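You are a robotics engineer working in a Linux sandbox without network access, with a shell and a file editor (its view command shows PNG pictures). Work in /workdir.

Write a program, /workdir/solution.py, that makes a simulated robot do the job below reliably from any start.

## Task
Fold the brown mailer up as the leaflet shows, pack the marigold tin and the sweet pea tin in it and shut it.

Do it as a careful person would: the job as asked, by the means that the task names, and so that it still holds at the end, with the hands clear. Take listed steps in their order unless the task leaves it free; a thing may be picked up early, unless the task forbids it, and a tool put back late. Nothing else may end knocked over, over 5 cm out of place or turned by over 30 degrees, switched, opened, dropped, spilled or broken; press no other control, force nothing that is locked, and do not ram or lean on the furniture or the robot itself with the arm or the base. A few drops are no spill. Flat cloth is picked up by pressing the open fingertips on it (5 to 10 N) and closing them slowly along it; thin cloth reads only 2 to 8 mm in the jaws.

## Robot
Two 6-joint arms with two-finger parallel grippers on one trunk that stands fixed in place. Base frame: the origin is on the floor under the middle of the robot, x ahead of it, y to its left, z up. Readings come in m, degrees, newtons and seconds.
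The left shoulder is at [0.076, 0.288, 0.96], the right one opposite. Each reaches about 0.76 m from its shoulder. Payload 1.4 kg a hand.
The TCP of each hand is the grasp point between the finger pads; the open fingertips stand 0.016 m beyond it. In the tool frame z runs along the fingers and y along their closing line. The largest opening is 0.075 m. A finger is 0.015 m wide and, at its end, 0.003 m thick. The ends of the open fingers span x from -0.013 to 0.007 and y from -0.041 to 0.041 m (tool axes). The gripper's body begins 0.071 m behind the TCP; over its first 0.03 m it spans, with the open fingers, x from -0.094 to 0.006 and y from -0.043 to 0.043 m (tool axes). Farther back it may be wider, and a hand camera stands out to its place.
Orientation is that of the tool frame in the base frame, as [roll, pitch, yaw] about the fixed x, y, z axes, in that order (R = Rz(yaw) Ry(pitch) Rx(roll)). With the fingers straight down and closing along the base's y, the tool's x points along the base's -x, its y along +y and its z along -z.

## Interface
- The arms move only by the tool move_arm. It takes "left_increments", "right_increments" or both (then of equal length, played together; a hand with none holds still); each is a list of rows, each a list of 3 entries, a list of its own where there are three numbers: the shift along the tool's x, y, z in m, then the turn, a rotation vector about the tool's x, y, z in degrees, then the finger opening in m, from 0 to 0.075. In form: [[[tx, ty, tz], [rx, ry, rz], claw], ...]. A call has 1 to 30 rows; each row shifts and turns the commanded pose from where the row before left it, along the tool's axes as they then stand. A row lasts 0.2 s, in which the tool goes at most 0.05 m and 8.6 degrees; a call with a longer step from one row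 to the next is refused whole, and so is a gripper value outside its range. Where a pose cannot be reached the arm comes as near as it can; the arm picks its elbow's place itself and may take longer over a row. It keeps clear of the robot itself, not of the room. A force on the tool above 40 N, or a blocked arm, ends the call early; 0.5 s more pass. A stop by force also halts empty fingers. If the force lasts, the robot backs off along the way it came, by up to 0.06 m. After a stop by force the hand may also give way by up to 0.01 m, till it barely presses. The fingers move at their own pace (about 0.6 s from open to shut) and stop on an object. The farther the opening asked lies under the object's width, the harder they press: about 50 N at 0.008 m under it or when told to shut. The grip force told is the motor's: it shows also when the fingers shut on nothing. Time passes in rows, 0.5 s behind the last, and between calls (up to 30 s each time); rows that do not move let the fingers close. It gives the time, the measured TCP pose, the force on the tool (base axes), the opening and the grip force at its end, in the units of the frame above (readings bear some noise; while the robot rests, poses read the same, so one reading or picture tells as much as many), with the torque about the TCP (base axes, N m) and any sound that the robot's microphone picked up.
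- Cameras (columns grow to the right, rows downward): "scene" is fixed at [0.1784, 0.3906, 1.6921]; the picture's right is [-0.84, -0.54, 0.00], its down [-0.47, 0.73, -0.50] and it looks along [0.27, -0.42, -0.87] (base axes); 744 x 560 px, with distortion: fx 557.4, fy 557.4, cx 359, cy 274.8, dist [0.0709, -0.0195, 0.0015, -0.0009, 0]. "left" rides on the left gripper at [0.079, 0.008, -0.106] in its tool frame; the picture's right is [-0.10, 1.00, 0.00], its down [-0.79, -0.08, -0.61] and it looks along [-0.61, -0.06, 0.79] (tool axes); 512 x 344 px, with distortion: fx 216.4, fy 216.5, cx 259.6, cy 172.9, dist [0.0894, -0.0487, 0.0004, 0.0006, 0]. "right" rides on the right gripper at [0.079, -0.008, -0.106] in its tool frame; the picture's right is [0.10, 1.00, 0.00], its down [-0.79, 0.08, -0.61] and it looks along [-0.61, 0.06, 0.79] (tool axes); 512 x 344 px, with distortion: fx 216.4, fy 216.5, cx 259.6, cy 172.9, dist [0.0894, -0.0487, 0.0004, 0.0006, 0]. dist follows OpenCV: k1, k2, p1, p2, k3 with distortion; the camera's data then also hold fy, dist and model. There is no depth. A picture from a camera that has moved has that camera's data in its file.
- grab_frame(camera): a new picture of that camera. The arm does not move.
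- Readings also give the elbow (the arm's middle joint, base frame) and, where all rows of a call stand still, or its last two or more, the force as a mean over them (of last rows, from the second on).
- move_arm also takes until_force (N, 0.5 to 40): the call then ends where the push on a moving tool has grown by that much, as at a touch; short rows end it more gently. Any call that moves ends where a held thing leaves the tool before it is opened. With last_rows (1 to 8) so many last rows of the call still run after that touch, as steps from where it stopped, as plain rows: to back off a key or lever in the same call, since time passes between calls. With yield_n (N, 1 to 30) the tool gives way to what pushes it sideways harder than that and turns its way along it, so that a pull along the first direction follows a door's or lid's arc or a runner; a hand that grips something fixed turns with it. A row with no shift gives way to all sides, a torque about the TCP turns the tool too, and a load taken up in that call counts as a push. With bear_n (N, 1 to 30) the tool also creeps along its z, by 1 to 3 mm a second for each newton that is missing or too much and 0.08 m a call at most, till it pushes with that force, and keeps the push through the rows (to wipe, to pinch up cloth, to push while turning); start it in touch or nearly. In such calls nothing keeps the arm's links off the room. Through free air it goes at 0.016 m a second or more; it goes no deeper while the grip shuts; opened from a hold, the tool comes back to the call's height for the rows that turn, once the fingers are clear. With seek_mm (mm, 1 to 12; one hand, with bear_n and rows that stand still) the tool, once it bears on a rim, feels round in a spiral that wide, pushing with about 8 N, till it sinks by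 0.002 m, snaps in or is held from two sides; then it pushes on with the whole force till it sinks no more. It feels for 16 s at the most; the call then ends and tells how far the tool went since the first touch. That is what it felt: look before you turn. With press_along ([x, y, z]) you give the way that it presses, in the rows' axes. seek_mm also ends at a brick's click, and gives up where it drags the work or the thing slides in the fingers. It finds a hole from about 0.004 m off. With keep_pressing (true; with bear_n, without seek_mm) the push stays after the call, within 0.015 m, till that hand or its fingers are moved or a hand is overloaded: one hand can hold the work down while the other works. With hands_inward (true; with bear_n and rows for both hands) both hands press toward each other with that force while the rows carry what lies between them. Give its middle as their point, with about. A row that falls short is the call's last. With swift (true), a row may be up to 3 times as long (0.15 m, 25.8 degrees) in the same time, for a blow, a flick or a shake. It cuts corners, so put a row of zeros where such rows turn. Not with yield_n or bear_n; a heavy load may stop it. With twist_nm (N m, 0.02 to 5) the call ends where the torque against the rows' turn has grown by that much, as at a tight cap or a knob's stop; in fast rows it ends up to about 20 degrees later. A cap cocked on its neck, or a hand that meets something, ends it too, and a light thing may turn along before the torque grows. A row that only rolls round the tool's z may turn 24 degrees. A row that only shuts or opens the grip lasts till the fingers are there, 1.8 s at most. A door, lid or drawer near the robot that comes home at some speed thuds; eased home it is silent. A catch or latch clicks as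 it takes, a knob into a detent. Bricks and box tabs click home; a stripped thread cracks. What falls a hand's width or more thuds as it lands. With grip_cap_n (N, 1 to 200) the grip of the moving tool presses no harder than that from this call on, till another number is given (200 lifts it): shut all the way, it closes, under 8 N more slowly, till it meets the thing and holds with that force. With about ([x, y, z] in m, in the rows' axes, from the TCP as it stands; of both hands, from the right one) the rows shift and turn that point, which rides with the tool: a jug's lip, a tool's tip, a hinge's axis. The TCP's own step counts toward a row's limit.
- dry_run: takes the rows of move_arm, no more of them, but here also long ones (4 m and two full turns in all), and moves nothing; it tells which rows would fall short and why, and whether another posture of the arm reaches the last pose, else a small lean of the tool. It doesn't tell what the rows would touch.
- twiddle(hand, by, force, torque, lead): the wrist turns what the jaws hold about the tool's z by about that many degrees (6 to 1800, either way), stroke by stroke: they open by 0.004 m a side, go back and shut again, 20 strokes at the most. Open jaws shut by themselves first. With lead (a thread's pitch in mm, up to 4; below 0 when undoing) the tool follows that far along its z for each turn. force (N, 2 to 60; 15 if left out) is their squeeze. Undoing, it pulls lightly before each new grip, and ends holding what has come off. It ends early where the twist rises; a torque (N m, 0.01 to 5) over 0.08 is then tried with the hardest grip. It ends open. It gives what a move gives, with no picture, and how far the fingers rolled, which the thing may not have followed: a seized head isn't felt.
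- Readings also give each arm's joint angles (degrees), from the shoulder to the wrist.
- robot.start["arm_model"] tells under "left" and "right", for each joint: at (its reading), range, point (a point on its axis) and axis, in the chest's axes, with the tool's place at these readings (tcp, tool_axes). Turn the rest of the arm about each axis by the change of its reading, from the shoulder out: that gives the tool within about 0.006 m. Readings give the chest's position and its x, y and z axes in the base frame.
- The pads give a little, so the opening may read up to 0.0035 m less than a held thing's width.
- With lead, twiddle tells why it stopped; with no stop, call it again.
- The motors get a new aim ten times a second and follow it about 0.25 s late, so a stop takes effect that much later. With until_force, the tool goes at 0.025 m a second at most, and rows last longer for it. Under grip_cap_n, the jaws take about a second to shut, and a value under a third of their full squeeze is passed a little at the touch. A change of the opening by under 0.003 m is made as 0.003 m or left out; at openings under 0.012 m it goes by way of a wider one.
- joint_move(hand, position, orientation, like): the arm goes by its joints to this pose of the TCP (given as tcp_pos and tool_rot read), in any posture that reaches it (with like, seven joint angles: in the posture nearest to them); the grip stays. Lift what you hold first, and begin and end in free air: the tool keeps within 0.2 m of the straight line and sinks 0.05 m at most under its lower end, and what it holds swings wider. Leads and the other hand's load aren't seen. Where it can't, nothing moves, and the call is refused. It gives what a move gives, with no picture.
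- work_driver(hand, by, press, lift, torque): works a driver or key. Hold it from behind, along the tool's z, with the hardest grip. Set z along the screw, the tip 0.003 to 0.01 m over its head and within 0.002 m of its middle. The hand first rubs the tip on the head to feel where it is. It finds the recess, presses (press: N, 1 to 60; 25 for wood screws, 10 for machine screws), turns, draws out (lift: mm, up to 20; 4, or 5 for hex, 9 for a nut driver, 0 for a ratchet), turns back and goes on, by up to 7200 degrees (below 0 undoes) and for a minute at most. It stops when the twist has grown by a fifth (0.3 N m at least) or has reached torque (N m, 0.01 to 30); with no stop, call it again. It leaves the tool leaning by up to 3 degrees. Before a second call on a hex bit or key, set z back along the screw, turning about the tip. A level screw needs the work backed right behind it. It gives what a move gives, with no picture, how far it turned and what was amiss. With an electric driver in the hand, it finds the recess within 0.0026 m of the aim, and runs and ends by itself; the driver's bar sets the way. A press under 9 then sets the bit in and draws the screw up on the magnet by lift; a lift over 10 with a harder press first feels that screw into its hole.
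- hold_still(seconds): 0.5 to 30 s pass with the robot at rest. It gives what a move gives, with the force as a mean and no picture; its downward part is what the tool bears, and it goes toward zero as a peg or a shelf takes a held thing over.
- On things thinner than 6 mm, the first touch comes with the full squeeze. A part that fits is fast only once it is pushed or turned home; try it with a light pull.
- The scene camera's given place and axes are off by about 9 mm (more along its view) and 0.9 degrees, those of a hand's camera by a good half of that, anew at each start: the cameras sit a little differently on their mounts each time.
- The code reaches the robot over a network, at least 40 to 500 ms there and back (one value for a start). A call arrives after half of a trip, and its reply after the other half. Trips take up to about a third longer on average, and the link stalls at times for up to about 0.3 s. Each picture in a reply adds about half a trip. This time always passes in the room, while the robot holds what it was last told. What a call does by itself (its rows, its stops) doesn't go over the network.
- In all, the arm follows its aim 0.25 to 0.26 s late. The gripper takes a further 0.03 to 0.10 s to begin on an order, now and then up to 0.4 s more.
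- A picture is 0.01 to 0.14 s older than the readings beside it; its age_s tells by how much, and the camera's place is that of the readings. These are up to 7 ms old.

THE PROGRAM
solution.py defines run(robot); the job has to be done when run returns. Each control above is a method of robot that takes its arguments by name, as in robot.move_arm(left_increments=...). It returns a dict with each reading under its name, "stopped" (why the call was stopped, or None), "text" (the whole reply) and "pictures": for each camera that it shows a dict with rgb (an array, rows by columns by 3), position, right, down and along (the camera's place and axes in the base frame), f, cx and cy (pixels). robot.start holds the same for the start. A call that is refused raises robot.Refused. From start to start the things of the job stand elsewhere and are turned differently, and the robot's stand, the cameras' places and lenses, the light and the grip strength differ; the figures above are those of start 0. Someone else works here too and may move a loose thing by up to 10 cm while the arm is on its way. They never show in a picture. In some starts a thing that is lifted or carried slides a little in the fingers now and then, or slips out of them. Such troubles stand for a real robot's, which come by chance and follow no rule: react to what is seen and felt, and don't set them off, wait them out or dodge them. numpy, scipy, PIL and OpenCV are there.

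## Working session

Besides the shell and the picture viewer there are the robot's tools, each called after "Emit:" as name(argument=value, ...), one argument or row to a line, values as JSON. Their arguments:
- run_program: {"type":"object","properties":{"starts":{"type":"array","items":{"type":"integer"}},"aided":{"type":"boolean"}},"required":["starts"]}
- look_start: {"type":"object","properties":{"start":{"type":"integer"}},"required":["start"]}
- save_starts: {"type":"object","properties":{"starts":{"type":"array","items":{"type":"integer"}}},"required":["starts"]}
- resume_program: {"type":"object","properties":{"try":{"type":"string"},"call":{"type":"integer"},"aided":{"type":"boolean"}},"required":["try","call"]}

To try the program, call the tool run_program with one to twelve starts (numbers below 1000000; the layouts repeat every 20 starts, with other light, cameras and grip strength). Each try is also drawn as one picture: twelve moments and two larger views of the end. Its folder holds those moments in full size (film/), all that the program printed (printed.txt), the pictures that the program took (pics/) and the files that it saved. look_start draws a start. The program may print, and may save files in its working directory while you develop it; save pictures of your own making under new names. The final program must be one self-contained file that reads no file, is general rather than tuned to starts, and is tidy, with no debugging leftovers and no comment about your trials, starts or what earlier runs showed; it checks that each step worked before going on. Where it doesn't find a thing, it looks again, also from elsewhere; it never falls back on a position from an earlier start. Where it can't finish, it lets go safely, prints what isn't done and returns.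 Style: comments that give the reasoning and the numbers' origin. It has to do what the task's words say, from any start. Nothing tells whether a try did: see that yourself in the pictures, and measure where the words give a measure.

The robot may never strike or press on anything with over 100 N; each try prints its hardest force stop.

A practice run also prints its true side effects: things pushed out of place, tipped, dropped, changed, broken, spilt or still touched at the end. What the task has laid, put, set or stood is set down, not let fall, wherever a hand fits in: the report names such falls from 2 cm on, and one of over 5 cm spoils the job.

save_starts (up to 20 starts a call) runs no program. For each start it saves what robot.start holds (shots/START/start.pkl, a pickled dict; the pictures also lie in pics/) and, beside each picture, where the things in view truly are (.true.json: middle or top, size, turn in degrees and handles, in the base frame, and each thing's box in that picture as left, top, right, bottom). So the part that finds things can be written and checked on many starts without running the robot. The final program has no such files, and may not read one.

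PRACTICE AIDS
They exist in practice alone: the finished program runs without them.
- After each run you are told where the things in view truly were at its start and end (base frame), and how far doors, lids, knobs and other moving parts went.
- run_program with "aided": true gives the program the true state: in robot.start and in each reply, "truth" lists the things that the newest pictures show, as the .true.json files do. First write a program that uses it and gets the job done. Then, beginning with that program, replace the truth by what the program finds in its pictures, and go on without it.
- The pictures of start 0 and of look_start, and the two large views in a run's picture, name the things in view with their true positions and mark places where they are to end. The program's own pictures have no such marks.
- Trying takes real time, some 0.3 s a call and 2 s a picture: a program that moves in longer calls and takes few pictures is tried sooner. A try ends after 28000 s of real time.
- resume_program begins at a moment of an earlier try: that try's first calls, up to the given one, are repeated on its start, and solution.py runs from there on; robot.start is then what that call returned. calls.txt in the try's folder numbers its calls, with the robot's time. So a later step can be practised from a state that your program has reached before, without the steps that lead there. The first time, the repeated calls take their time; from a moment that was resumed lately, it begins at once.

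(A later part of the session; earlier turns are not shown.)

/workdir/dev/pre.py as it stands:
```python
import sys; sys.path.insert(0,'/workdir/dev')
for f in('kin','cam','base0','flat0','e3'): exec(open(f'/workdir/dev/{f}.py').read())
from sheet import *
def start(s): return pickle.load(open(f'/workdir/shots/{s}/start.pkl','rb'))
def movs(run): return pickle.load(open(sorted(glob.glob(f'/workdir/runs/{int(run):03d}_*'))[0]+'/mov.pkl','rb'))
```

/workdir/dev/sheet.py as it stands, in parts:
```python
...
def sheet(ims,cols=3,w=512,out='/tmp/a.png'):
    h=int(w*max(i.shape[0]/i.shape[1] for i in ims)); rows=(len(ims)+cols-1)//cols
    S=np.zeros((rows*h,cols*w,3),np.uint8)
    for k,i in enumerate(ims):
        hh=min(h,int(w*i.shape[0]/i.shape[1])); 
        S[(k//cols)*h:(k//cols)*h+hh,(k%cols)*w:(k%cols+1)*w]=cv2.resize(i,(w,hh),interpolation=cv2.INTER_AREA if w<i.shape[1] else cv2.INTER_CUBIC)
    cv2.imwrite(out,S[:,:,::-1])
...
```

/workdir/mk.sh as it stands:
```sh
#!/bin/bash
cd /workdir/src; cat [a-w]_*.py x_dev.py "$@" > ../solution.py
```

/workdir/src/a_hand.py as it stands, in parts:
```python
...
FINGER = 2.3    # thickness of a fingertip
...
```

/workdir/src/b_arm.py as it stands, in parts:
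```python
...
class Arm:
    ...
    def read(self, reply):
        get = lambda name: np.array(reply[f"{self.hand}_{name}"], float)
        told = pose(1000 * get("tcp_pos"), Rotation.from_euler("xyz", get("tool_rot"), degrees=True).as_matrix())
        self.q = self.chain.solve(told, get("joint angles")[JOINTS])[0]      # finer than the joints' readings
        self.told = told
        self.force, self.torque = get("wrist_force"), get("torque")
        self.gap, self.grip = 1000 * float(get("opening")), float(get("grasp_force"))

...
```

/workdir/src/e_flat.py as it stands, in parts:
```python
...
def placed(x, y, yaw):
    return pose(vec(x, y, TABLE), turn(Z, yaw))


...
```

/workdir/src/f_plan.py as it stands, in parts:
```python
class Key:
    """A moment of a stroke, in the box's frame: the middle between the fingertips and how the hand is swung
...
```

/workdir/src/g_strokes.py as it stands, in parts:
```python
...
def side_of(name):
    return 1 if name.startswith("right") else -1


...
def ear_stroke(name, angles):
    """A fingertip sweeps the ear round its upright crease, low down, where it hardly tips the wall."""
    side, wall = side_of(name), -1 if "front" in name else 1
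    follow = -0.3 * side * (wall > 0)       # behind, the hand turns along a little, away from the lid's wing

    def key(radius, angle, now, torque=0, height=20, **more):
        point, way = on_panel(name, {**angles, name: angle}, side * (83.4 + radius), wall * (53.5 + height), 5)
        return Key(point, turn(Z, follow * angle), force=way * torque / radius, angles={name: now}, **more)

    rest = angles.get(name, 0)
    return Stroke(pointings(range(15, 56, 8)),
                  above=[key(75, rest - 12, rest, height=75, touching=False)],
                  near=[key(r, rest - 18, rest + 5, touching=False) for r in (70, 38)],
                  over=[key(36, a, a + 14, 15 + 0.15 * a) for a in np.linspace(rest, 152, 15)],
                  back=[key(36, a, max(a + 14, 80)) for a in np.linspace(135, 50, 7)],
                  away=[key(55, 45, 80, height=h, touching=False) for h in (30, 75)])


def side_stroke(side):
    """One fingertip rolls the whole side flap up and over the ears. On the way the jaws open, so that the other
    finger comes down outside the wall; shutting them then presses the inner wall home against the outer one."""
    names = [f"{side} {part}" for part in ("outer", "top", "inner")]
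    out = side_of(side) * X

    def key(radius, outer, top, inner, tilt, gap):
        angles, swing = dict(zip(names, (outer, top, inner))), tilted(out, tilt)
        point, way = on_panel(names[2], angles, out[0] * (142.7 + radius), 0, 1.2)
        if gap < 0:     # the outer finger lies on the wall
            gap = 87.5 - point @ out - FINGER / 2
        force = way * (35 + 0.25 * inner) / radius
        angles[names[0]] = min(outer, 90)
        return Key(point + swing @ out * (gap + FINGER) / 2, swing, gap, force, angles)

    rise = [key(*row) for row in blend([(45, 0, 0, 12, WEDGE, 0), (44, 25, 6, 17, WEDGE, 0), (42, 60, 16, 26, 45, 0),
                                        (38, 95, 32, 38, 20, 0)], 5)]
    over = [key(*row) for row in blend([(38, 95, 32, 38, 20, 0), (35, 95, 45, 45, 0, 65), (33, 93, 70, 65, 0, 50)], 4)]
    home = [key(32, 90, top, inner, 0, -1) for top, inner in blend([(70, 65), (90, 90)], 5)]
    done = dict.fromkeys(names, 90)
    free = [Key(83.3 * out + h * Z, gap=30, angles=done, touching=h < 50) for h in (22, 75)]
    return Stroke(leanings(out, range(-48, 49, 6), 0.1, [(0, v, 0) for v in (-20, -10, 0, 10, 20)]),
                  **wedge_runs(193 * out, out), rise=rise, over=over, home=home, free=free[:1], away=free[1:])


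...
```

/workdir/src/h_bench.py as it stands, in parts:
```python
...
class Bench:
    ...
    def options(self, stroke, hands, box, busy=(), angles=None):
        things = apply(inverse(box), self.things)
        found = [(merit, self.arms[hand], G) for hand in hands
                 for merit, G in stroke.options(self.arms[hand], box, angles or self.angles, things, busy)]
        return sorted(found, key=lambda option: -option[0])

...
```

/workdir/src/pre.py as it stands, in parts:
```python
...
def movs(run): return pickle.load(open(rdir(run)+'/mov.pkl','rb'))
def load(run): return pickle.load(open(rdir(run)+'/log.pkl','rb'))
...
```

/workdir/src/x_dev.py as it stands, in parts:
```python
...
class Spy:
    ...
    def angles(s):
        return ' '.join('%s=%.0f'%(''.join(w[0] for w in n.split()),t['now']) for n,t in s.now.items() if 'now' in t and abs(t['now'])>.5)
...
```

```bash
cd /workdir/src; cat x_dev.py z1.py t3.py t2.py zpre2.txt pre.py; cat ../mock.py ../ck.py
```

```text
import pickle, base64, zlib
np.set_printoptions(precision=1, suppress=True, linewidth=200)
class Spy:
    def __init__(s, robot): s.r=robot; s.start=robot.start; s.Refused=robot.Refused; s.n=0; s.log=[]; s.pics=[]; s.truth={}; s.arms={}; s.note(robot.start); s.tag=''
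    def note(s, r):
        s.now={t['name'].replace('brown mailer ',''):t for t in r.get('truth') or []}; s.truth.update(s.now)
    def __getattr__(s, name):
        f=getattr(s.r,name)
        def g(**kw):
            r=f(**kw); s.n+=1; s.note(r)
            if name=='grab_frame':
                s.pics.append(dict(cam=kw['camera'],tag=s.tag,n=s.n,pic=r['pictures'][kw['camera']],truth=dict(s.truth),fresh=list(s.now),arms={h:dict(q=a.q.copy(),told=a.told.copy(),T=a.pose(),gap=a.gap,mount=getattr(a,'mount',None)) for h,a in s.arms.items()}))
            elif name!='dry_run':
                s.log.append(dict(n=s.n,name=name,kw={k:v for k,v in kw.items() if 'incr' not in k},hand=[k[:-11] for k in kw if 'incr' in k],cmd={h:a.command.copy() for h,a in s.arms.items()},aim={h:a.aim.copy() for h,a in s.arms.items()},way={h:a.way.copy() for h,a in s.arms.items()},r={k:v for k,v in r.items() if k not in('truth','text','pictures')}))
            return r
        return g
    def angles(s):
        return ' '.join('%s=%.0f'%(''.join(w[0] for w in n.split()),t['now']) for n,t in s.now.items() if 'now' in t and abs(t['now'])>.5)
    def box(s):
        m=s.truth['brown mailer']; return pose([m['centre'][0]*1e3,m['centre'][1]*1e3,740],turn(Z,s.yaw()))
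    def yaw(s):
        y=s.truth['brown mailer']['yaw']; ys=[y]
        for n,o in(('back wall',0),('front wall',180),('left outer wall',-90),('right outer wall',90),('lid',0),('tuck flap',0)):
            if n in s.now: a=s.now[n]['axis']; ys.append(y+(np.degrees(np.arctan2(a[1],a[0]))+o-y+180)%360-180)
        return np.median(ys)
    def save(s):
        pickle.dump(s.pics,open('log.pkl','wb')); pickle.dump(s.log,open('mov.pkl','wb'))
def hand(yaw=0, lean=(0,0)):
    return from_rotvec([-lean[1],lean[0],0])@turn(Z,yaw)@np.diag([-1.,1,-1])
def tip(p,R,pt=(0,0,16)): return pose(np.array(p,float)-R@np.array(pt,float),R)
def checkpoint(R,name,obj):
    arms={h:{k:v for k,v in a.__dict__.items() if k not in('robot','chain')}|{'chain':a.chain.__dict__} for h,a in R.arms.items()}
    pickle.dump(dict(n=R.n,arms=arms,obj=obj,truth=R.truth),open('ck_%s.pkl'%name,'wb')); print('CK',name,R.n)
def restore(robot):
    ck=pickle.loads(zlib.decompress(base64.b64decode(CK))); R=Spy(robot); R.n=ck['n']; R.truth={**ck['truth'],**R.truth}
    for h,d in ck['arms'].items():
        a=Arm.__new__(Arm); a.__dict__.update(d); a.robot=R; a.push=np.r_[a.push,0,0,0][:6]; a.chain=Chain.__new__(Chain); a.chain.__dict__.update(d['chain']); R.arms[h]=a
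    return R,ck['obj']
def snap(R,cam,tag=''):
    R.tag=tag; return R.grab_frame(camera=cam)['pictures'][cam]
class W: pass
def mock(): return type(W.R.r).__name__=='Mock'
TN={'front':'front wall','back':'back wall','lid':'lid','tuck':'tuck flap'}
for s_ in('left','right'): TN.update({s_+' outer':s_+' outer wall',s_+' top':s_+' wall top',s_+' inner':s_+' inner wall',s_+' wing':s_+' lid wing',s_+' front ear':s_+' front ear',s_+' back ear':s_+' back ear'})
def short(n): return ''.join(w[0] for w in n.split())
def truth(B,pics=True,**guess):
    if mock(): B.angles.update(guess); return
    if pics: snap(W.R,'scene')
    B.box=W.K@W.R.box(); B.angles={n:W.R.truth[t]['now'] for n,t in TN.items() if t in W.R.truth}
def state():
    R=W.R; return ' '.join('%s=%.0f'%(short(n),R.truth[t]['now']) for n,t in TN.items() if t in R.now and abs(R.truth[t]['now']-W.last.get(n,0))>1.5 and not W.last.update({n:R.truth[t]['now']}))
def play(g,*runs,**kw):
    for run in runs: g.play(run,**kw); tell(g,run)
def tell(g,run):
    if 1:
        a=g.arm; B=g.bench; d=placement(inverse(B.box)@W.K@W.R.box()); snd=[v for k,v in W.R.log[-1]['r'].items() if 'sound' in k or 'heard' in k]
        print(W.R.n,run,'lag',np.round(g.lag(run)),'g%.1f/%.0f'%(a.gap,a.grip),'F',np.round(B.box[:3,:3].T@a.force),state(),np.round(d) if abs(d).max()>1.5 else '',W.R.truth['brown mailer']['tilt'] or '',*snd)
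def say(g,tag=''):
    R=g.G[:3,:3]; print(tag,g.arm.hand,'up',np.round(-R[:,2],2).tolist(),'x',np.round(R[:,0],1).tolist(),'at',np.round(apply(g.G,16*Z)))
def begin(robot):
    R,obj=restore(robot); W.R=R; W.K=obj['K'] if isinstance(obj,dict) else obj@inverse(R.box()); W.last={}
    B=Bench.__new__(Bench); B.robot=R; B.arms=R.arms; B.things=np.zeros((0,3))
    for a in R.arms.values():
        a.unsure=getattr(a,'unsure',False); c=a.chain; T,c.upright,ax=c.links(vec(0,0,0,0,90,0)); c.sense=ax[0,2]; c.wrist=apply(inverse(T),vec(*c.upright[5,:2],c.upright[4,2]))
    B.box=W.K@R.box(); B.angles={n:R.truth[t]['now'] for n,t in TN.items() if t in R.truth}; W.last=dict(B.angles)
    return R,B,R.arms['left'],R.arms['right']
def ck(name): checkpoint(W.R,name,dict(K=W.K))
def holding(h):
    say(h,'hold'); h.come(); h.play('near',step=25,free=True); play(h,'press',step=3)
def release(h): h.play('away',step=8)
def wedging(g):
    say(g); g.come(); g.play('near',step=15,free=True); g.arm.settle(); play(g,'under',step=3)
def prise(B,name,*args):
    for k in range(4):
        prise1(B,name,*args)
        if mock() or W.R.truth[TN[name]]['now']>8: return
def prise1(B,name,edge,out,L,hands=('left','right')):
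    g=B.alone(prise_stroke(name,vec(*edge,0),out,L),hands); g.come(); a=g.arm; o=[]
    look(B,a,False); g.play('near',step=20,free=True); a.settle(); g.play('land',step=3)
    bias=0
    for k,key in enumerate(g.stroke.runs['shut']):
        key.frame=key.frame@pose(0*Z,tilted(out,bias)); g.play([key],step=3); o.append('%.0f'%a.grip)
        if k: bias+=np.clip(.2*(a.grip-5),-.6,.6)
    o.append('b%.1f'%(3+bias))
    try:
        for run in('start','lift'): g.play(run,a.opening,swing=4); o.append('[%.1f/%.1f %.0f]'%(a.gap-L,a.grip,W.R.truth[TN[name]]['now']))
        g.play('free')
    except Trouble as e: o.append('STOP'); a.move(raised(a.goal(),10),L+19,step=4)
    g.play('away',step=8); B.angles[name]=14
    print(short(name),a.hand[0],'%.0f'%np.degrees(np.arcsin(abs(g.G[:3,2]@np.cross(out,Z)))),*o,'rest %.0f'%W.R.truth[TN[name]]['now'])
def carry(B,goal,hands=('left','right')):
    way=[inverse(B.box)@placed(*p) for p in np.linspace(placement(B.box),goal,16)[1:]]
    g=B.alone(carry_stroke('front',vec(25,-55,25),FRONT,way),hands); say(g,'carry'); g.come(); g.play('near',step=12,free=True)
    g.play('shut',grip_cap_n=20); W.R.hold_still(seconds=.7); play(g,'slide','down',step=20); g.play('free',grip_cap_n=200); g.play('away',step=15)
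    if mock(): B.box=placed(*goal)
    truth(B); print(placement(B.box))
def look(B,a,loud=True):
    if mock(): return
    pic=snap(W.R,a.hand); C,n,e=fit_flat(pic,inverse(B.box)@a.pose()@a.mount,(20,12,6,3,3)); M=placed(*placement(a.pose()@a.mount@inverse(C)))
    if loud: print('look',n,round(e,2),placement(inverse(B.box)@M))
    B.box=M
def drag(B,goal):
    for k in range(3):
        now=placement(B.box); d=np.array(goal)-now
        if np.hypot(*d[:2])<15 and abs(d[2])<5: break
        way=[inverse(B.box)@placed(*p) for p in np.linspace(now,goal,int(max(np.hypot(*d[:2])/12,abs(d[2])/4))+2)[1:]]
        opts=sorted([(o,st) for st in (drag_stroke(vec(s*112,0,0),way) for s in(-1,1)) for o in B.options(st,('left','right'),B.box)],key=lambda o:-o[0][0])
        (m,a,G),st=opts[0]; B.park(B.other(a)); g=Grip(B,a,st,G); say(g,'drag %.0f %s'%(m,st.keys[0].frame[0,3])); g.come(); g.play('near',step=20,free=True); g.play('press',step=3); play(g,'slide',step=14); g.play('away',step=6)
        if mock(): B.box=placed(*goal)
        truth(B); print(placement(B.box))
def over(g):
    play(g,'over'); k=g.stroke.runs['over'][-1]; g.insist('over',unit(k.force)); tell(g,'over')
def angs(B): print({short(k):round(v) for k,v in B.angles.items() if abs(v)>1.5})
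def rest(B,name): B.park(B.arms['right']); B.park(B.arms['left']); truth(B); angs(B); ck(name)
def floor_hold(side): return hold_stroke(vec(-side_of(side)*45,0,0),[(u,v,0) for u in(-25,0,25) for v in(-15,0,15)])
def ears(B,side,h=None):
    names=[side+' back ear',side+' front ear']
    gs,h=B.together([ear_stroke(n,B.angles) for n in names]+[side_stroke(side)],side,floor_hold(side))
    B.park(gs[0].arm); holding(h)
    for n,g in zip(names,gs):
        say(g,n); g.come(); g.play('near',step=15,free=True); g.arm.settle(); over(g); snap(W.R,'scene',n); play(g,'back'); g.play('away',step=12); truth(B,**{n:80})
    return gs[2],h
def deeper(g,name,out,along,targets):
    for t,F in targets:
        ks=[wall_key(name,out,along,41,a,50) for a in np.linspace(100,t,8)]
        for k in ks: k.force=unit(k.force)*min(np.linalg.norm(k.force),F)
        ks[-1].force=unit(ks[-1].force)*F; g.stroke.runs['x']=ks; g.play('x'); g.insist('x',unit(ks[-1].force)); print(t,F,end=': '); tell(g,'x')
        g.play([wall_key(name,out,along,41,a,50,False) for a in np.linspace(t-8,70,9)]); print('   rest',state())
def run(robot):
    R,B,L,Rt=begin(robot)
    try:
        carry(B,(350,130,-90)); rest(B,'canon'); g,h=ears(B,'right'); angs(B); ck('ears')
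        wedging(g); play(g,'rise'); play(g,'over'); snap(R,'right'); play(g,'home',step=4); snap(R,'right'); play(g,'free','away'); release(h); rest(B,'side')
    finally: R.save()
def run(robot):
    R=Spy(robot); A={h:Arm(R,h) for h in('left','right')}; R.arms=A
    try:
        M=R.box(); views=[]; touches=[]; c=M[:3,3]
        for h,a in A.items():
            s=1 if h=='left' else -1
            r=R.joint_move(hand=h,position=[.3,s*.4,.92],orientation=[180,0,180]); a.read(r); a.command=pose([300,s*400,920],hand()); a.aim=a.chain.solve(a.command,a.q)[0]
        for h,a in A.items():
            s=1 if h=='left' else -1
            tw=unit(a.chain.points[0][:2]-c[:2]); sd=vec(-tw[1],tw[0])
            for p,z,yaw,lean in(((0,0),90,0,tw*5),((0,60),50,-70,tw*10+sd*25),((80,0),50,70,tw*10-sd*25),((20,0),50,0,tw*35),((-30,100),50,-40,tw*0),((100,60),40,30,tw*10)):
                T=tip(c+vec(p[0],s*p[1],z),hand(yaw-(0 if s>0 else -20),lean))
                if a.joints_for(T,a.chain.home)[1]>1: print('unreach',h,p); continue
                a.travel(T); pic=snap(R,h,'cal')
                C,n,e=fit_flat(pic,inverse(M)@a.pose()@a.mount)
                views.append(dict(arm=a,q=a.q,camera=C,place=0,picture=pic,gap=a.gap,tips=np.array([find_fingertip(pic,x) for x in project(pic,a.mount,fingertip_marks(a.gap))])))
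                (M,),res=calibrate(list(A.values()),views,[M],touches); a.aim=a.q.copy() if 0 else a.aim
                print(h,n,round(e,2),end='; ')
            a.travel(M@tip((0,0,40),M[:3,:3].T@hand()),opening=0); a.move(M@tip((0,0,12),M[:3,:3].T@hand(0,tw*0)),free=True); a.settle()
            a.move(M@tip((0,0,1.6),M[:3,:3].T@hand(0,tw*0)),push=vec(0,0,-3),step=3)
            print('touch',apply(inverse(M)@a.pose(),16*Z),a.force)
            touches.append((a,a.q,TABLE+CARD)); (M,),res=calibrate(list(A.values()),views,[M],touches)
            print(a.extra,a.offset,difference(a.given_mount,a.mount),placement(M))
            a.move(nudge(a.goal(),vec(0,0,8,0,0,0)),step=4); a.move(nudge(a.goal(),vec(0,0,80,0,0,0)),opening=75)
            a.travel(pose([300,s*400,920],hand()))
        print(np.sqrt(((res[26:26+10*len(views)].reshape(-1,10)*vec(1,1,1,.3,.3,.3,1.5,1.5,1.5,1.5))**2).mean(0)),res[-2:]*.3); pickle.dump(([dict(v,arm=v['arm'].hand) for v in views],[(a.hand,q,z) for a,q,z in touches]),open('cal.pkl','wb'))
        checkpoint(R,'cal',M)
    finally: R.save()
exec(open('/workdir/src/pre.py').read()); exec(open('/workdir/src/y_ck.py').read()); exec(open('/workdir/src/z1.py').read())
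class Nob:
    Refused=Exception
    def __init__(s): s.start={}
R,B,L,Rt=begin(Nob())
def why(stroke,arm,box=None,angles=None,things=np.zeros((0,3)),n=3):
    box=B.box if box is None else box; angles=B.angles if angles is None else angles
    sl=stroke.slack(arm,box); names={id(k):'%s%d'%(r,i) for r,ks in stroke.runs.items() for i,k in enumerate(ks)}; out=[]
    for k in np.argsort(-(np.minimum(sl,12)-stroke.costs))[:400]:
        G=stroke.grasps[k]; cl=[]
        for key in stroke.checked:
            T=key.frame@G; pts=np.vstack([card_points({**angles,**key.angles}),things]); pts=pts[pts[:,2]>4]
            if key.touching: pts=pts[np.linalg.norm(pts[:,None]-apply(T,[(0,s*key.gap/2,16) for s in(-1,1)]),axis=2).min(1)>17]
            cl.append((round(hand_clearance(T,key.gap,pts)),names[id(key)])); cl.append((round(apply(T,HAND_CORNERS[:-1])[:,2].min()),'table '+names[id(key)]))
        ps=np.array([box@key.frame@G for key in stroke.keys]); s=arm.slack(ps); j=s.argmin()
        out.append((min(min(cl)[0],sl[k]),'up',np.round(-G[:3,2],2).tolist(),'x',np.round(G[:3,0],1).tolist(),'slack %.0f at %s'%(sl[k],names[id(stroke.keys[j])]),np.round(arm.chain.rough(ps[j])[0]),sorted(cl)[:3]))
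    for o in sorted(out,key=lambda o:-o[0])[:n]: print(*o[1:])
def clash(st,G,angles,arm=None,box=None):
    names={id(k):'%s%d'%(r,i) for r,ks in st.runs.items() for i,k in enumerate(ks)}; o=[]
    for key in st.keys:
        T=key.frame@G; best=(99,'')
        for n,P in panel_poses({**angles,**key.angles}).items():
            pts=apply(P,GRIDS[n]); pts=pts[pts[:,2]>4]
            if key.touching: pts=pts[np.linalg.norm(pts[:,None]-apply(T,[(0,s*key.gap/2,16) for s in(-1,1)]),axis=2).min(1)>17]
            if len(pts): best=min(best,(round(hand_clearance(T,key.gap,pts)),short(n)))
        if best[0]<6: o.append('%s:%d%s'%(names[id(key)],*best))
    print(' '.join(o),'| slack %.0f'%arm.slack(np.array([(B.box if box is None else box)@k.frame@G for k in st.keys])).min() if arm else '')
import sys,glob,json; sys.path.insert(0,'/workdir/dev')
for f in sorted(glob.glob('/workdir/src/[a-w]_*.py'))+['/workdir/src/x_dev.py']: exec(compile(open(f).read(),f,'exec'))
from sheet import sheet
def start(s): return pickle.load(open(f'/workdir/shots/{s}/start.pkl','rb'))
def rdir(run): return sorted(glob.glob(f'/workdir/runs/{int(run):03d}_*'))[0] if str(run).isdigit() else sorted(glob.glob(f'/workdir/runs/{run}*'))[0]
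def movs(run): return pickle.load(open(rdir(run)+'/mov.pkl','rb'))
def load(run): return pickle.load(open(rdir(run)+'/log.pkl','rb'))
class Fake:
    def __init__(s,n): s.start=start(n)
# kinematic stand-in: catches Python errors and unreachable poses before a real try
import sys,os,pickle,runpy,io,contextlib,numpy as np
from scipy.spatial.transform import Rotation
g=runpy.run_path('/workdir/solution.py'); ck=pickle.loads(g['zlib'].decompress(g['base64'].b64decode(g['CK'])))
st=pickle.load(open('/workdir/shots/17/start.pkl','rb'))
class Mock:
    mock=True; Refused=Exception
    def __init__(s):
        s.T={h:d['command'].copy() for h,d in ck['arms'].items()}; s.q={h:d['q'].copy() for h,d in ck['arms'].items()}; s.op={h:d['opening']/1e3 for h,d in ck['arms'].items()}
        s.ch={}
        for h,d in ck['arms'].items(): c=g['Chain'].__new__(g['Chain']); c.__dict__.update(d['chain']); s.ch[h]=c
        s.start=s.reply()
    def reply(s):
        r=dict(stopped=None,text='',t=0,truth=list(ck['truth'].values()))
        for h,T in s.T.items():
            s.q[h]=s.ch[h].solve(T,s.q[h])[0]
            r.update({h+'_tcp_pos':T[:3,3]/1e3,h+'_tool_rot':Rotation.from_matrix(T[:3,:3]).as_euler('xyz',degrees=True),h+'_joint angles':np.insert(s.q[h],2,0),h+'_wrist_force':[0,0,0],h+'_torque':[0,0,0],h+'_opening':s.op[h],h+'_grasp_force':0})
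        return r
    def move_arm(s,**kw):
        for h in s.T:
            for t,r,o in kw.get(h+'_increments',[]):
                assert np.linalg.norm(t)<=.05 and np.linalg.norm(r)<=8.6 and 0<=o<=.075,(t,r,o)
                s.T[h]=s.T[h]@g['pose'](np.array(t)*1e3,g['from_rotvec'](r)); s.op[h]=o; s.q[h]=s.ch[h].solve(s.T[h],s.q[h])[0]
        return s.reply()
    def hold_still(s,**kw): return s.reply()
    def dry_run(s,**kw): return {}
    def grab_frame(s,camera): return dict(pictures={camera:st['pictures'][camera]},truth=list(ck['truth'].values()))
os.makedirs('/tmp/mock',exist_ok=True); os.chdir('/tmp/mock'); b=io.StringIO()
g['Arm'].settle=lambda s,tolerance=0:None; g['Arm'].learn=lambda s,b:None
try:
    with contextlib.redirect_stdout(b): g['run'](Mock())
    print('mock ok', [l for l in b.getvalue().split('\n') if l and not l[0].isdigit()][:30])
except BaseException:
    print(b.getvalue()[-300:]); import traceback; e=sys.exc_info(); print([(f.name,f.line[:110]) for f in traceback.extract_tb(e[2])][1:3],repr(e[1]))
import sys,glob,base64,zlib,pickle
d=sorted(glob.glob('/workdir/runs/%03d_*%s'%(int(sys.argv[1]),sys.argv[3] if len(sys.argv)>3 else '')))[0]; b=open(d+'/ck_%s.pkl'%sys.argv[2],'rb').read()
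open('/workdir/src/y_ck.py','w').write('CK=%r\n'%base64.b64encode(zlib.compress(b)).decode()); print(d,pickle.loads(b)['n'])
```

```bash
cd /workdir; cat > /tmp/d.py <<'E'
exec(open('/workdir/src/zpre2.txt').read())
print(B.angles)
box=placed(350,130,-90)
for n in ('right back ear','right front ear'):
    st=ear_stroke(n,B.angles); print(n,len(st.options(Rt,box,B.angles,np.zeros((0,3))))); why(st,Rt,box)
st=side_stroke('right'); why(st,Rt,box,{**B.angles,'right back ear':80,'right front ear':80})
E
python3 /tmp/d.py; ls runs/049*; ls runs/049*/film; ls start0/pics pics | head -40
```

```text
{'front': 94.6, 'back': 95.3, 'lid': -7.6, 'tuck': 6.8, 'left outer': -0.0, 'left top': 0.0, 'left inner': 11.1, 'left wing': 0.1, 'left front ear': -38.4, 'left back ear': -39.7, 'right outer': 0.0, 'right top': -0.6, 'right inner': 8.5, 'right wing': 0.1, 'right front ear': -38.4, 'right back ear': -39.7}
right back ear 3
up [0.63, -0.37, 0.68] x [0.1, -0.9, -0.5] slack 30 at near0 [26. 48. 94.  4. 55.  4.] [(8, 'near1'), (8, 'over2'), (10, 'over14')]
up [0.61, -0.16, 0.78] x [-0.3, -1.0, -0.0] slack 7 at over14 [ 49.  38. 121. -16. 102. 106.] [(6, 'over14'), (10, 'back0'), (10, 'over2')]
up [0.82, -0.0, 0.57] x [0.0, -1.0, -0.0] slack 5 at near0 [21. 77. 44. 54. 35.  6.] [(8, 'over14'), (12, 'back0'), (13, 'over2')]
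right front ear 3
up [0.61, -0.16, 0.78] x [0.8, -0.2, -0.6] slack 16 at near0 [ 56.  18. 143. -19.  78. -15.] [(11, 'over14'), (12, 'over11'), (13, 'back0')]
up [0.63, -0.0, 0.78] x [0.8, 0.0, -0.6] slack 29 at near0 [ 53.  20. 140. -12.  68. -31.] [(11, 'back0'), (12, 'near1'), (12, 'over11')]
up [0.71, -0.19, 0.68] x [0.7, -0.2, -0.7] slack 13 at near0 [ 55.  19. 151. -35.  75. -14.] [(11, 'over14'), (13, 'over11'), (14, 'back0')]
up [-0.0, -0.59, 0.81] x [0.0, -0.8, -0.6] slack -1 at near1 [ 21.  50. 153. -82.  66.  54.] [(-4, 'home4'), (2, 'table near1'), (2, 'table under0')]
up [-0.0, -0.21, 0.98] x [0.0, -1.0, -0.2] slack 24 at over3 [52. 44. 81. 47. 99. 52.] [(-5, 'home4'), (-4, 'home1'), (-2, 'away0')]
up [-0.0, -0.31, 0.95] x [0.0, -1.0, -0.3] slack 24 at above0 [ 14.  29. 147. -38.  47.  41.] [(-5, 'home4'), (-4, 'home1'), (-1, 'away0')]
calls.txt
ck_walls.pkl
film
film.png
log.pkl
mov.pkl
pics
printed.txt
solution.py
00_78s.png
01_94s.png
02_114s.png
03_129s.png
04_152s.png
05_182s.png
06_215s.png
07_246s.png
08_293s.png
09_315s.png
10_374s.png
11_408s.png
pics:

start0/pics:
000_left.json
000_left.png
000_right.json
000_right.png
000_scene.json
000_scene.png
```

View /workdir/start0/pics/000_scene.png

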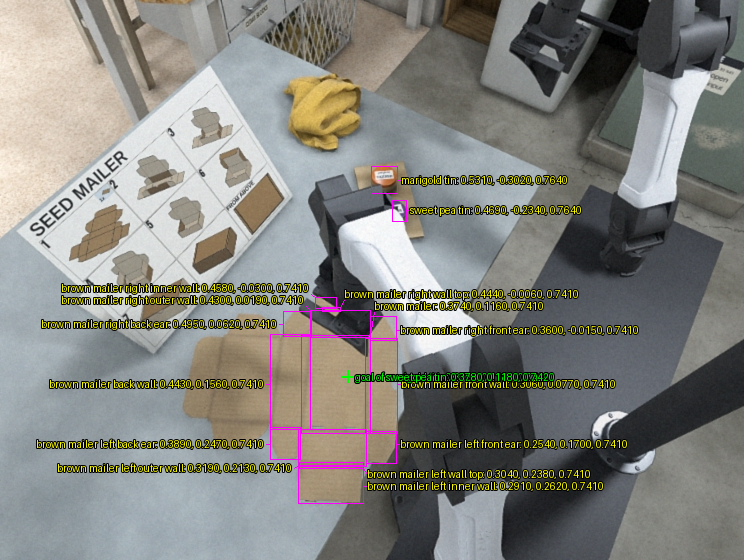

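View /workdir/runs/049_start17/film/11_408s.png

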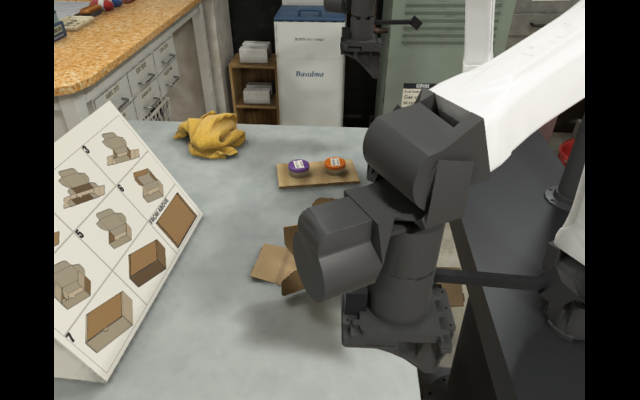

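```bash
cd /workdir; python3 - <<'E'
import re
p='/workdir/src/g_strokes.py'; s=open(p).read()
s=s.replace("""        angles[names[0]] = min(outer, 90)
        return Key(point + swing @ out * (gap + FINGER) / 2, swing, gap, force, angles)
""","""        angles[names[0]] = min(outer, 90)
        return Key(point + swing @ out * (gap + FINGER) / 2, swing, gap, force, {**square, **angles})
""").replace("""    out = side_of(side) * X

    def key(radius, outer""","""    out = side_of(side) * X
    square = dict.fromkeys(("front", "back", f"{side} front ear", f"{side} back ear"), 90)

    def key(radius, outer""").replace("done = dict.fromkeys(names, 90)","done = {**square, **dict.fromkeys(names, 90)}")
s=s.replace("np.linspace(rest, 152, 15)","np.linspace(rest, 160, 15)").replace("np.linspace(135, 50, 7)","np.linspace(145, 50, 7)")
open(p,'w').write(s)
E
python3 /tmp/d.py | tail -12; ./mk.sh y_ck.py z1.py t3.py; python3 mock.py | tail -3
```

```text
{'front': 94.6, 'back': 95.3, 'lid': -7.6, 'tuck': 6.8, 'left outer': -0.0, 'left top': 0.0, 'left inner': 11.1, 'left wing': 0.1, 'left front ear': -38.4, 'left back ear': -39.7, 'right outer': 0.0, 'right top': -0.6, 'right inner': 8.5, 'right wing': 0.1, 'right front ear': -38.4, 'right back ear': -39.7}
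right back ear 3
up [0.63, -0.37, 0.68] x [0.1, -0.9, -0.5] slack 30 at near0 [26. 48. 94.  4. 55.  4.] [(8, 'near1'), (8, 'over14'), (8, 'over2')]
up [0.82, -0.0, 0.57] x [0.0, -1.0, -0.0] slack 5 at near0 [21. 77. 44. 54. 35.  6.] [(8, 'back0'), (9, 'over14'), (13, 'over2')]
up [0.61, -0.16, 0.78] x [-0.3, -1.0, -0.0] slack 4 at over14 [ 50.  39. 120. -15. 104. 108.] [(4, 'over14'), (7, 'back0'), (10, 'over2')]
right front ear 3
up [0.52, -0.0, 0.86] x [0.9, 0.0, -0.5] slack 29 at near0 [ 55.  21. 132.   0.  73. -31.] [(11, 'back0'), (11, 'back3'), (11, 'over11')]
up [0.63, -0.0, 0.78] x [0.8, 0.0, -0.6] slack 29 at near0 [ 53.  20. 140. -12.  68. -31.] [(11, 'over11'), (12, 'near1'), (13, 'back0')]
up [0.73, -0.0, 0.68] x [0.7, 0.0, -0.7] slack 25 at near0 [ 50.  20. 146. -26.  62. -30.] [(10, 'near1'), (13, 'back0'), (13, 'over11')]
up [-0.0, -0.21, 0.98] x [0.0, -1.0, -0.2] slack 24 at over3 [52. 44. 81. 47. 99. 52.] [(7, 'home4'), (8, 'free0'), (8, 'home1')]
up [-0.0, -0.31, 0.95] x [0.0, -1.0, -0.3] slack 24 at above0 [ 14.  29. 147. -38.  47.  41.] [(7, 'home4'), (8, 'home1'), (9, 'free0')]
up [-0.0, -0.41, 0.91] x [0.0, -0.9, -0.4] slack 19 at under0 [ 19.  44. 147. -62.  55.  49.] [(7, 'home4'), (8, 'home1'), (11, 'free0')]
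mock ok ['carry left up [-0.0, -0.0, 1.0] x [-1.0, -0.0, 0.0] at [0. 0. 2.]', '[350. 130. -90.]', "{'f': 95, 'b': 95, 'l': -8, 't': 7, 'li': 11, 'lfe': -38, 'lbe': -40, 'ri': 8, 'rfe': -38, 'rbe': -40}", 'CK canon 203', 'hold left up [-0.19, 0.0, 0.98] x [1.0, 0.0, 0.2] at [-25. -15.   3.]', 'right back ear right up [0.63, -0.37, 0.68] x [0.1, -0.9, -0.5] at [ 0. -0.  4.]', 'right front ear right up [0.52, -0.0, 0.86] x [0.9, 0.0, -0.5] at [0. 0. 3.]', "{'f': 95, 'b': 95, 'l': -8, 't': 7, 'li': 11, 'lfe': -38, 'lbe': -40, 'ri': 8, 'rfe': 80, 'rbe': 80}", 'CK ears 220', ' right up [-0.0, -0.21, 0.98] x [0.0, -1.0, -0.2] at [  0. -20.   1.]', "{'f': 95, 'b': 95, 'l': -8, 't': 7, 'li': 11, 'lfe': -38, 'lbe': -40, 'ri': 8, 'rfe': 80, 'rbe': 80}", 'CK side 235']
```

Emit:
resume_program(
  try="049_start17",
  call=194,
  aided=true,
)

```text
start 17: the program crashed; ended at 481 s after 29 calls; force stops 0; side effects: wj mailer is still touched; wj mailer flap is still touched; picture: runs/050_start17/film.png
truly, at the start (base frame, m): brown mailer middle [0.356, 0.076, 0.741], turned -77.0 degrees; marigold tin middle [0.4, -0.254, 0.764], turned -82.0 degrees; brown mailer inside top [0.36, 0.076, 0.742], turned -77.0 degrees; sweet pea tin middle [0.49, -0.235, 0.764], turned -74.0 degrees; brown mailer front wall middle [0.279, 0.058, 0.741], turned to 0.0 degrees (shut 90.0, open 0.0); brown mailer left front ear middle [0.256, 0.162, 0.741], turned to -0.0 degrees (shut 90.0, open 0.0); brown mailer left outer wall middle [0.331, 0.185, 0.741], turned to -0.0 degrees (shut 90.0, open 0.0); brown mailer left wall top middle [0.324, 0.212, 0.741], turned to 0.0 degrees (shut 90.0, open 0.0); brown mailer back wall middle [0.434, 0.094, 0.741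], turned to -0.0 degrees (shut 90.0, open 0.0); brown mailer left back ear middle [0.408, 0.197, 0.741], turned to 0.0 degrees (shut 90.0, open 0.0); brown mailer right front ear middle [0.304, -0.046, 0.741], turned to -0.0 degrees (shut 90.0, open 0.0); brown mailer right outer wall middle [0.381, -0.034, 0.741], turned to -0.0 degrees (shut 90.0, open 0.0); brown mailer left inner wall middle [0.318, 0.239, 0.741], turned to 0.0 degrees (shut 90.0, open 0.0); seed tin board middle [0.445, -0.244, 0.745], turned -78.0 degrees; brown mailer right wall top middle [0.388, -0.061, 0.741], turned to 0.0 degrees (shut 90.0, open 0.0); brown mailer right back ear middle [0.456, -0.011, 0.741], turned to 0.0 degrees (shut 90.0, open 0.0)
truly, at the end (base frame, m): brown mailer middle [0.335, 0.145, 0.741], turned -91.0 degrees; marigold tin middle [0.4, -0.254, 0.764], turned -82.0 degrees; brown mailer inside top [0.339, 0.145, 0.742], turned -91.0 degrees; sweet pea tin middle [0.49, -0.235, 0.764], turned -74.0 degrees; brown mailer left outer wall middle [0.338, 0.257, 0.741], turned to 0.7 degrees (shut 90.0, open 0.0); brown mailer left front ear middle [0.269, 0.248, 0.765], turned to -38.4 degrees (shut 90.0, open 0.0); brown mailer left wall top middle [0.338, 0.285, 0.742], turned to 0.0 degrees (shut 90.0, open 0.0); brown mailer right front ear middle [0.264, 0.045, 0.765], turned to -38.4 degrees (shut 90.0, open 0.0); brown mailer front wall middle [0.281, 0.146, 0.767], turned to 87.7 degrees (shut 90.0, open 0.0); brown mailer left inner wall middle [0.339, 0.312, 0.747], turned to 11.1 degrees (shut 90.0, open 0.0); brown mailer left back ear middle [0.408, 0.245, 0.764], turned to -40.0 degrees (shut 90.0, open 0.0); brown mailer back wall middle [0.391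, 0.144, 0.767], turned to 84.5 degrees (shut 90.0, open 0.0); brown mailer left lid wing middle [0.409, 0.24, 0.845], turned to 0.1 degrees (shut 90.0, open 0.0); brown mailer right wall top middle [0.332, 0.005, 0.741], turned to -0.6 degrees (shut 90.0, open 0.0); brown mailer right outer wall middle [0.333, 0.033, 0.741], turned to 0.4 degrees (shut 90.0, open 0.0); brown mailer lid middle [0.407, 0.143, 0.844], turned to -8.5 degrees (shut 90.0, open 0.0)
truly, parts that move: brown mailer front wall turns from 90 (shut) to 0 (open) degrees: 0 at the start, 0 to 162.6 on the way, 87.7 at the end; brown mailer left front ear turns from 90 (shut) to 0 (open) degrees: -0 at the start, -72.7 to -0 on the way, -38.4 at the end; brown mailer left outer wall turns from 90 (shut) to 0 (open) degrees: -0 at the start, -0 to 0.7 on the way, 0.7 at the end; brown mailer left wall top turns from 90 (shut) to 0 (open) degrees: 0 at the start, 0 to 0 on the way, 0 at the end; brown mailer back wall turns from 90 (shut) to 0 (open) degrees: -0 at the start, -0.1 to 163.6 on the way, 84.5 at the end; brown mailer left back ear turns from 90 (shut) to 0 (open) degrees: 0 at the start, -75.3 to 0 on the way, -40 at the end; brown mailer right front ear turns from 90 (shut) to 0 (open) degrees: -0 at the start, -72.7 to -0 on the way, -38.4 at the end; brown mailer right outer wall turns from 90 (shut) to 0 (open) degrees: -0 at the start, -0 to 0.6 on the way, 0.4 at the end
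carry left up [-0.0, -0.0, 1.0] x [-1.0, -0.0, 0.0] at [0. 0. 2.]
199 slide lag [ 2. -1.  3.] g1.4/24 F [ 2. -2. -1.] f=87 [ -7.  33. -80.] 3
200 down lag [ 2. -1.  2.] g1.4/23 F [1. 0. 1.]  [ -6.  33. -81.] 2
[347.5 131.2 -90. ]
{'f': 88, 'b': 93, 'l': -8, 't': 7, 'li': 11, 'lfe': -38, 'lbe': -40, 'ri': 8, 'rfe': -38, 'rbe': -40}
CK canon 205
hold left up [-0.19, 0.0, 0.98] x [-1.0, 0.0, -0.2] at [-25. -15.   3.]
208 press lag [ 2. 11.  3.] g0.0/36 F [-0. -2. 21.] b=83 l=-16 t=95 lbe=-42  
right back ear right up [0.63, -0.37, 0.68] x [0.1, -0.9, -0.5] at [ 0. -0.  4.]
216 over lag [10. 15.  2.] g0.0/41 F [ 5. -2.  2.] l=-9 lbe=-40 rbe=154 [-1. -8. -3.] 
217 over lag [14.  5.  4.] g0.0/41 F [ 3. -4. -1.] rbe=167 [-1. -8. -3.] 
219 back lag [ 9. 21.  1.] g0.0/41 F [ 2. -3.  2.] rbe=34 [-1. -8. -3.] 
right front ear right up [0.52, -0.0, 0.86] x [0.9, 0.0, -0.5] at [0. 0. 3.]
Traceback (most recent call last):
  File "solution.py", line 1026, in run
    carry(B,(350,130,-90)); rest(B,'canon'); g,h=ears(B,'right'); angs(B); ck('ears')
                                                 ~~~~^^^^^^^^^^^
  File "solution.py", line 1015, in ears
    say(g,n); g.come(); g.play('near',step=15,free=True); g.arm.settle(); over(g); snap(W.R,'scene',n); play(g,'back'); g.play('away',step=12); truth(B,**{n:80})
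                        ~~~~~~^^^^^^^^^^^^^^^^^^^^^^^^^^
  File "solution.py", line 799, in play
    self.arm.move(self.poses(keys), [key.gap for key in keys] if gap is None else gap,
    ~~~~~~~~~~~~~^^^^^^^^^^^^^^^^^^^^^^^^^^^^^^^^^^^^^^^^^^^^^^^^^^^^^^^^^^^^^^^^^^^^^
  File "solution.py", line 280, in move
    self.send(rows, options)
    ~~~~~~~~~^^^^^^^^^^^^^^^
  File "solution.py", line 306, in send
    raise Trouble(f"the {self.hand} arm stopped: {[text for text in halts if text]}")
<run_path>.Trouble: the right arm stopped: ["row 3 (row 3: the arm would meet the robot's body; short by 0.007 m and 0.0 degrees)"]
```

View /workdir/runs/050_start17/film.png

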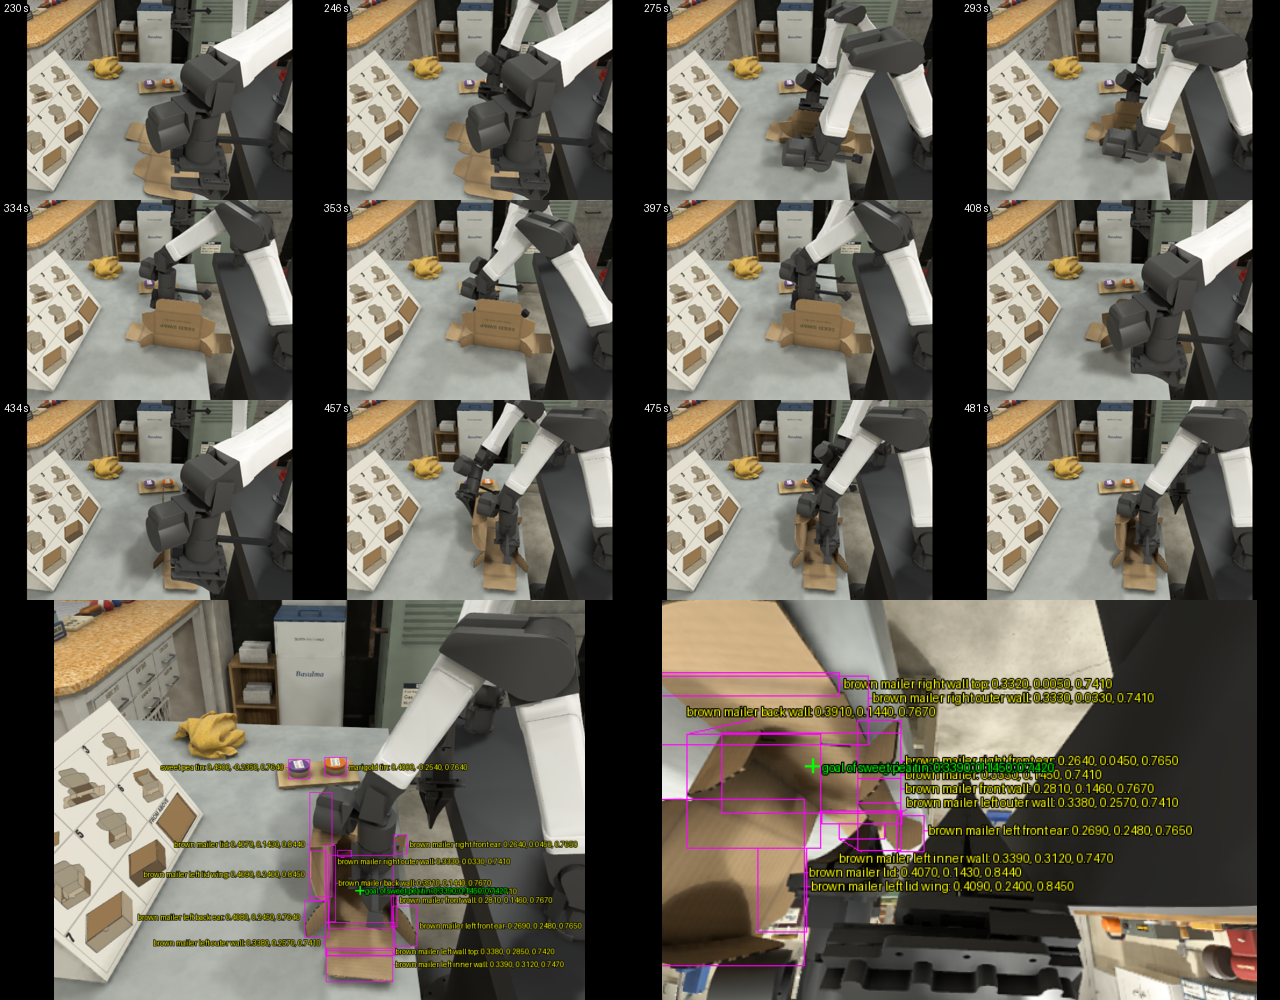

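```bash
cd /workdir; ls runs/050*/pics runs/050*/film; cat dev/sheet.py; sed -n 195,230p runs/050*/calls.txt | cut -c1-150
```

```text
runs/050_start17/film:
00_230s.png
01_246s.png
02_275s.png
03_293s.png
04_334s.png
05_353s.png
06_397s.png
07_408s.png
08_434s.png
09_457s.png
10_475s.png
11_481s.png

runs/050_start17/pics:
237_scene.json
237_scene.png
246_scene.json
246_scene.png
248_scene.json
248_scene.png
262_scene.json
262_scene.png
265_scene.json
265_scene.png
import sys,pickle,cv2,numpy as np,glob
def sheet(ims,cols=3,w=512,out='/tmp/a.png'):
    h=int(w*max(i.shape[0]/i.shape[1] for i in ims)); rows=(len(ims)+cols-1)//cols
    S=np.zeros((rows*h,cols*w,3),np.uint8)
    for k,i in enumerate(ims):
        hh=min(h,int(w*i.shape[0]/i.shape[1])); 
        S[(k//cols)*h:(k//cols)*h+hh,(k%cols)*w:(k%cols+1)*w]=cv2.resize(i,(w,hh),interpolation=cv2.INTER_AREA if w<i.shape[1] else cv2.INTER_CUBIC)
    cv2.imwrite(out,S[:,:,::-1])
def load(run):
    d=sorted(glob.glob(f'/workdir/runs/{int(run):03d}_*'))[0] if str(run).isdigit() else run
    return pickle.load(open(d+'/log.pkl','rb'))
if __name__=='__main__':
    L=load(sys.argv[1]); sel=sys.argv[2]; cols=int(sys.argv[3]); w=int(sys.argv[4])
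    idx=[i for i,l in enumerate(L) if eval(sel,dict(i=i,cam=l['cam'],tag=l['tag'],n=len(L)))]
    ims=[]
    for i in idx:
        im=L[i]['pic']['rgb'].copy()
        if len(sys.argv)>5:
            x0,y0,x1,y1=map(int,sys.argv[5].split(',')); im=im[y0:y1,x0:x1].copy()
        cv2.putText(im,f"{i} {L[i]['tag']}",(3,14),0,.45,(255,255,0),1); ims.append(im)
    sheet(ims,cols,w)
195 413.4 s move_arm
196 415.1 s move_arm
197 416.2 s move_arm
198 417.6 s hold_still
199 424.4 s move_arm
200 425.4 s move_arm
201 426.4 s move_arm
202 428.2 s move_arm
203 428.4 s grab_frame
204 434.0 s move_arm
205 434.2 s grab_frame
206 442.9 s move_arm
207 444.3 s move_arm
208 447.8 s move_arm
209 451.7 s move_arm
210 453.8 s move_arm
211 454.7 s move_arm
212 455.6 s move_arm
213 456.5 s move_arm
214 457.5 s move_arm
215 464.3 s move_arm
216 465.4 s move_arm
217 466.9 s move_arm
218 467.1 s grab_frame
219 472.3 s move_arm
220 474.4 s move_arm
221 474.6 s grab_frame
222 479.1 s move_arm
223 480.4 s move_arm
```

```bash
cd /workdir; cat > /tmp/d.py <<'E'
exec(open('/workdir/src/pre.py').read())
L=load(50)
print([(l['n'],l['tag']) for l in L])
sheet([l['pic']['rgb'][100:500,100:600] for l in L],2,640)
for l in L: print(l['n'],{k:round(v['now']) for k,v in l['truth'].items() if 'now' in v and k in('tuck flap','lid','back wall','right back ear','front wall')},'tuck flap' in l['fresh'],np.round(l['truth']['brown mailer']['centre'],3),l['truth']['brown mailer']['yaw'])
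for m in movs(50)[-20:]: print(m['n'],m['hand'],m['r'].get('left_tcp_pos'),m['r'].get('left_wrist_force'),m['r'].get('right_tcp_pos'),m['r'].get('right_tool_rot'))
E
python3 /tmp/d.py
```

```text
[(203, ''), (205, ''), (218, 'right back ear'), (221, '')]
203 {'front wall': 88, 'back wall': 93, 'right back ear': -40, 'lid': -8, 'tuck flap': 7} True [0.3 0.1 0.7] -88.0
205 {'front wall': 88, 'back wall': 93, 'right back ear': -40, 'lid': -8, 'tuck flap': 7} True [0.3 0.1 0.7] -88.0
218 {'front wall': 88, 'back wall': 85, 'right back ear': 167, 'lid': -9, 'tuck flap': 95} False [0.3 0.1 0.7] -91.0
221 {'front wall': 88, 'back wall': 85, 'right back ear': 65, 'lid': -9, 'tuck flap': 95} False [0.3 0.1 0.7] -91.0
200 ['left'] [0.2934, 0.121, 0.7786] [1.0, 0.3, 1.1] [0.3069, -0.4327, 0.9501] [-179.4, 3.7, -179.5]
201 ['left'] [0.2932, 0.1213, 0.7784] [-1.4, -0.1, 1.3] [0.307, -0.4327, 0.9501] [-179.4, 3.7, -179.5]
202 ['left'] [0.2952, 0.1198, 0.8321] [0.7, 0.9, -2.1] [0.307, -0.4328, 0.9502] [-179.4, 3.7, -179.5]
204 ['left'] [0.2768, 0.4433, 0.9463] [-1.0, -1.2, -2.1] [0.3071, -0.4329, 0.9504] [-179.3, 3.8, -179.5]
206 ['left'] [0.3266, 0.2156, 0.8285] [0.5, 0.7, 1.7] [0.3071, -0.4332, 0.9507] [-179.3, 3.8, -179.6]
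207 ['left'] [0.3539, 0.2079, 0.7769] [0.2, 0.7, 6.5] [0.3071, -0.4332, 0.9508] [-179.3, 3.8, -179.6]
208 ['left'] [0.3163, 0.2181, 0.7555] [-1.8, 0.4, 20.8] [0.3073, -0.4332, 0.9509] [-179.3, 3.9, -179.5]
209 ['right'] [0.3165, 0.2183, 0.7555] [-1.2, 0.5, 20.1] [0.4539, 0.0189, 0.8429] [140.5, 34.1, -159.6]
210 ['right'] [0.3165, 0.2185, 0.7555] [-1.7, -0.3, 20.6] [0.4364, 0.0321, 0.7797] [142.1, 33.6, -158.7]
211 ['right'] [0.3164, 0.2184, 0.7555] [-2.2, -0.5, 20.0] [0.4365, 0.0334, 0.7799] [142.4, 33.7, -158.6]
212 ['right'] [0.3164, 0.2186, 0.7556] [-1.2, 0.4, 18.2] [0.4353, 0.0337, 0.7808] [142.3, 33.7, -158.6]
213 ['right'] [0.3165, 0.2188, 0.7559] [-1.7, 0.3, 19.3] [0.436, 0.0373, 0.7835] [142.3, 34.0, -158.2]
214 ['right'] [0.3149, 0.2213, 0.7556] [-1.9, 0.8, 19.5] [0.4298, 0.0473, 0.7891] [141.2, 34.8, -157.2]
215 ['right'] [0.3146, 0.2216, 0.7555] [-0.3, -0.4, 19.6] [0.3362, 0.1034, 0.7826] [139.1, 27.7, 142.1]
216 ['right'] [0.3146, 0.2216, 0.7555] [0.0, 0.0, 19.2] [0.3441, 0.1097, 0.7825] [139.1, 27.6, 137.4]
217 ['right'] [0.3146, 0.2216, 0.7555] [-1.5, 0.4, 19.9] [0.3552, 0.1136, 0.7805] [140.3, 24.8, 140.3]
219 ['right'] [0.3146, 0.2216, 0.7555] [-0.9, 0.5, 20.2] [0.3405, 0.0392, 0.7843] [137.1, 27.5, 173.0]
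220 ['right'] [0.3146, 0.2216, 0.7555] [-0.6, 0.1, 20.8] [0.3296, 0.0226, 0.8375] [138.8, 29.4, 172.5]
222 ['right'] [0.3147, 0.2216, 0.7555] [-0.5, -0.3, 20.3] [0.1735, 0.029, 0.8383] [173.4, 35.4, -91.1]
223 ['right'] [0.3147, 0.2216, 0.7555] [-0.4, 0.0, 20.3] [0.1911, 0.026, 0.8121] [177.3, 33.8, -93.2]
```

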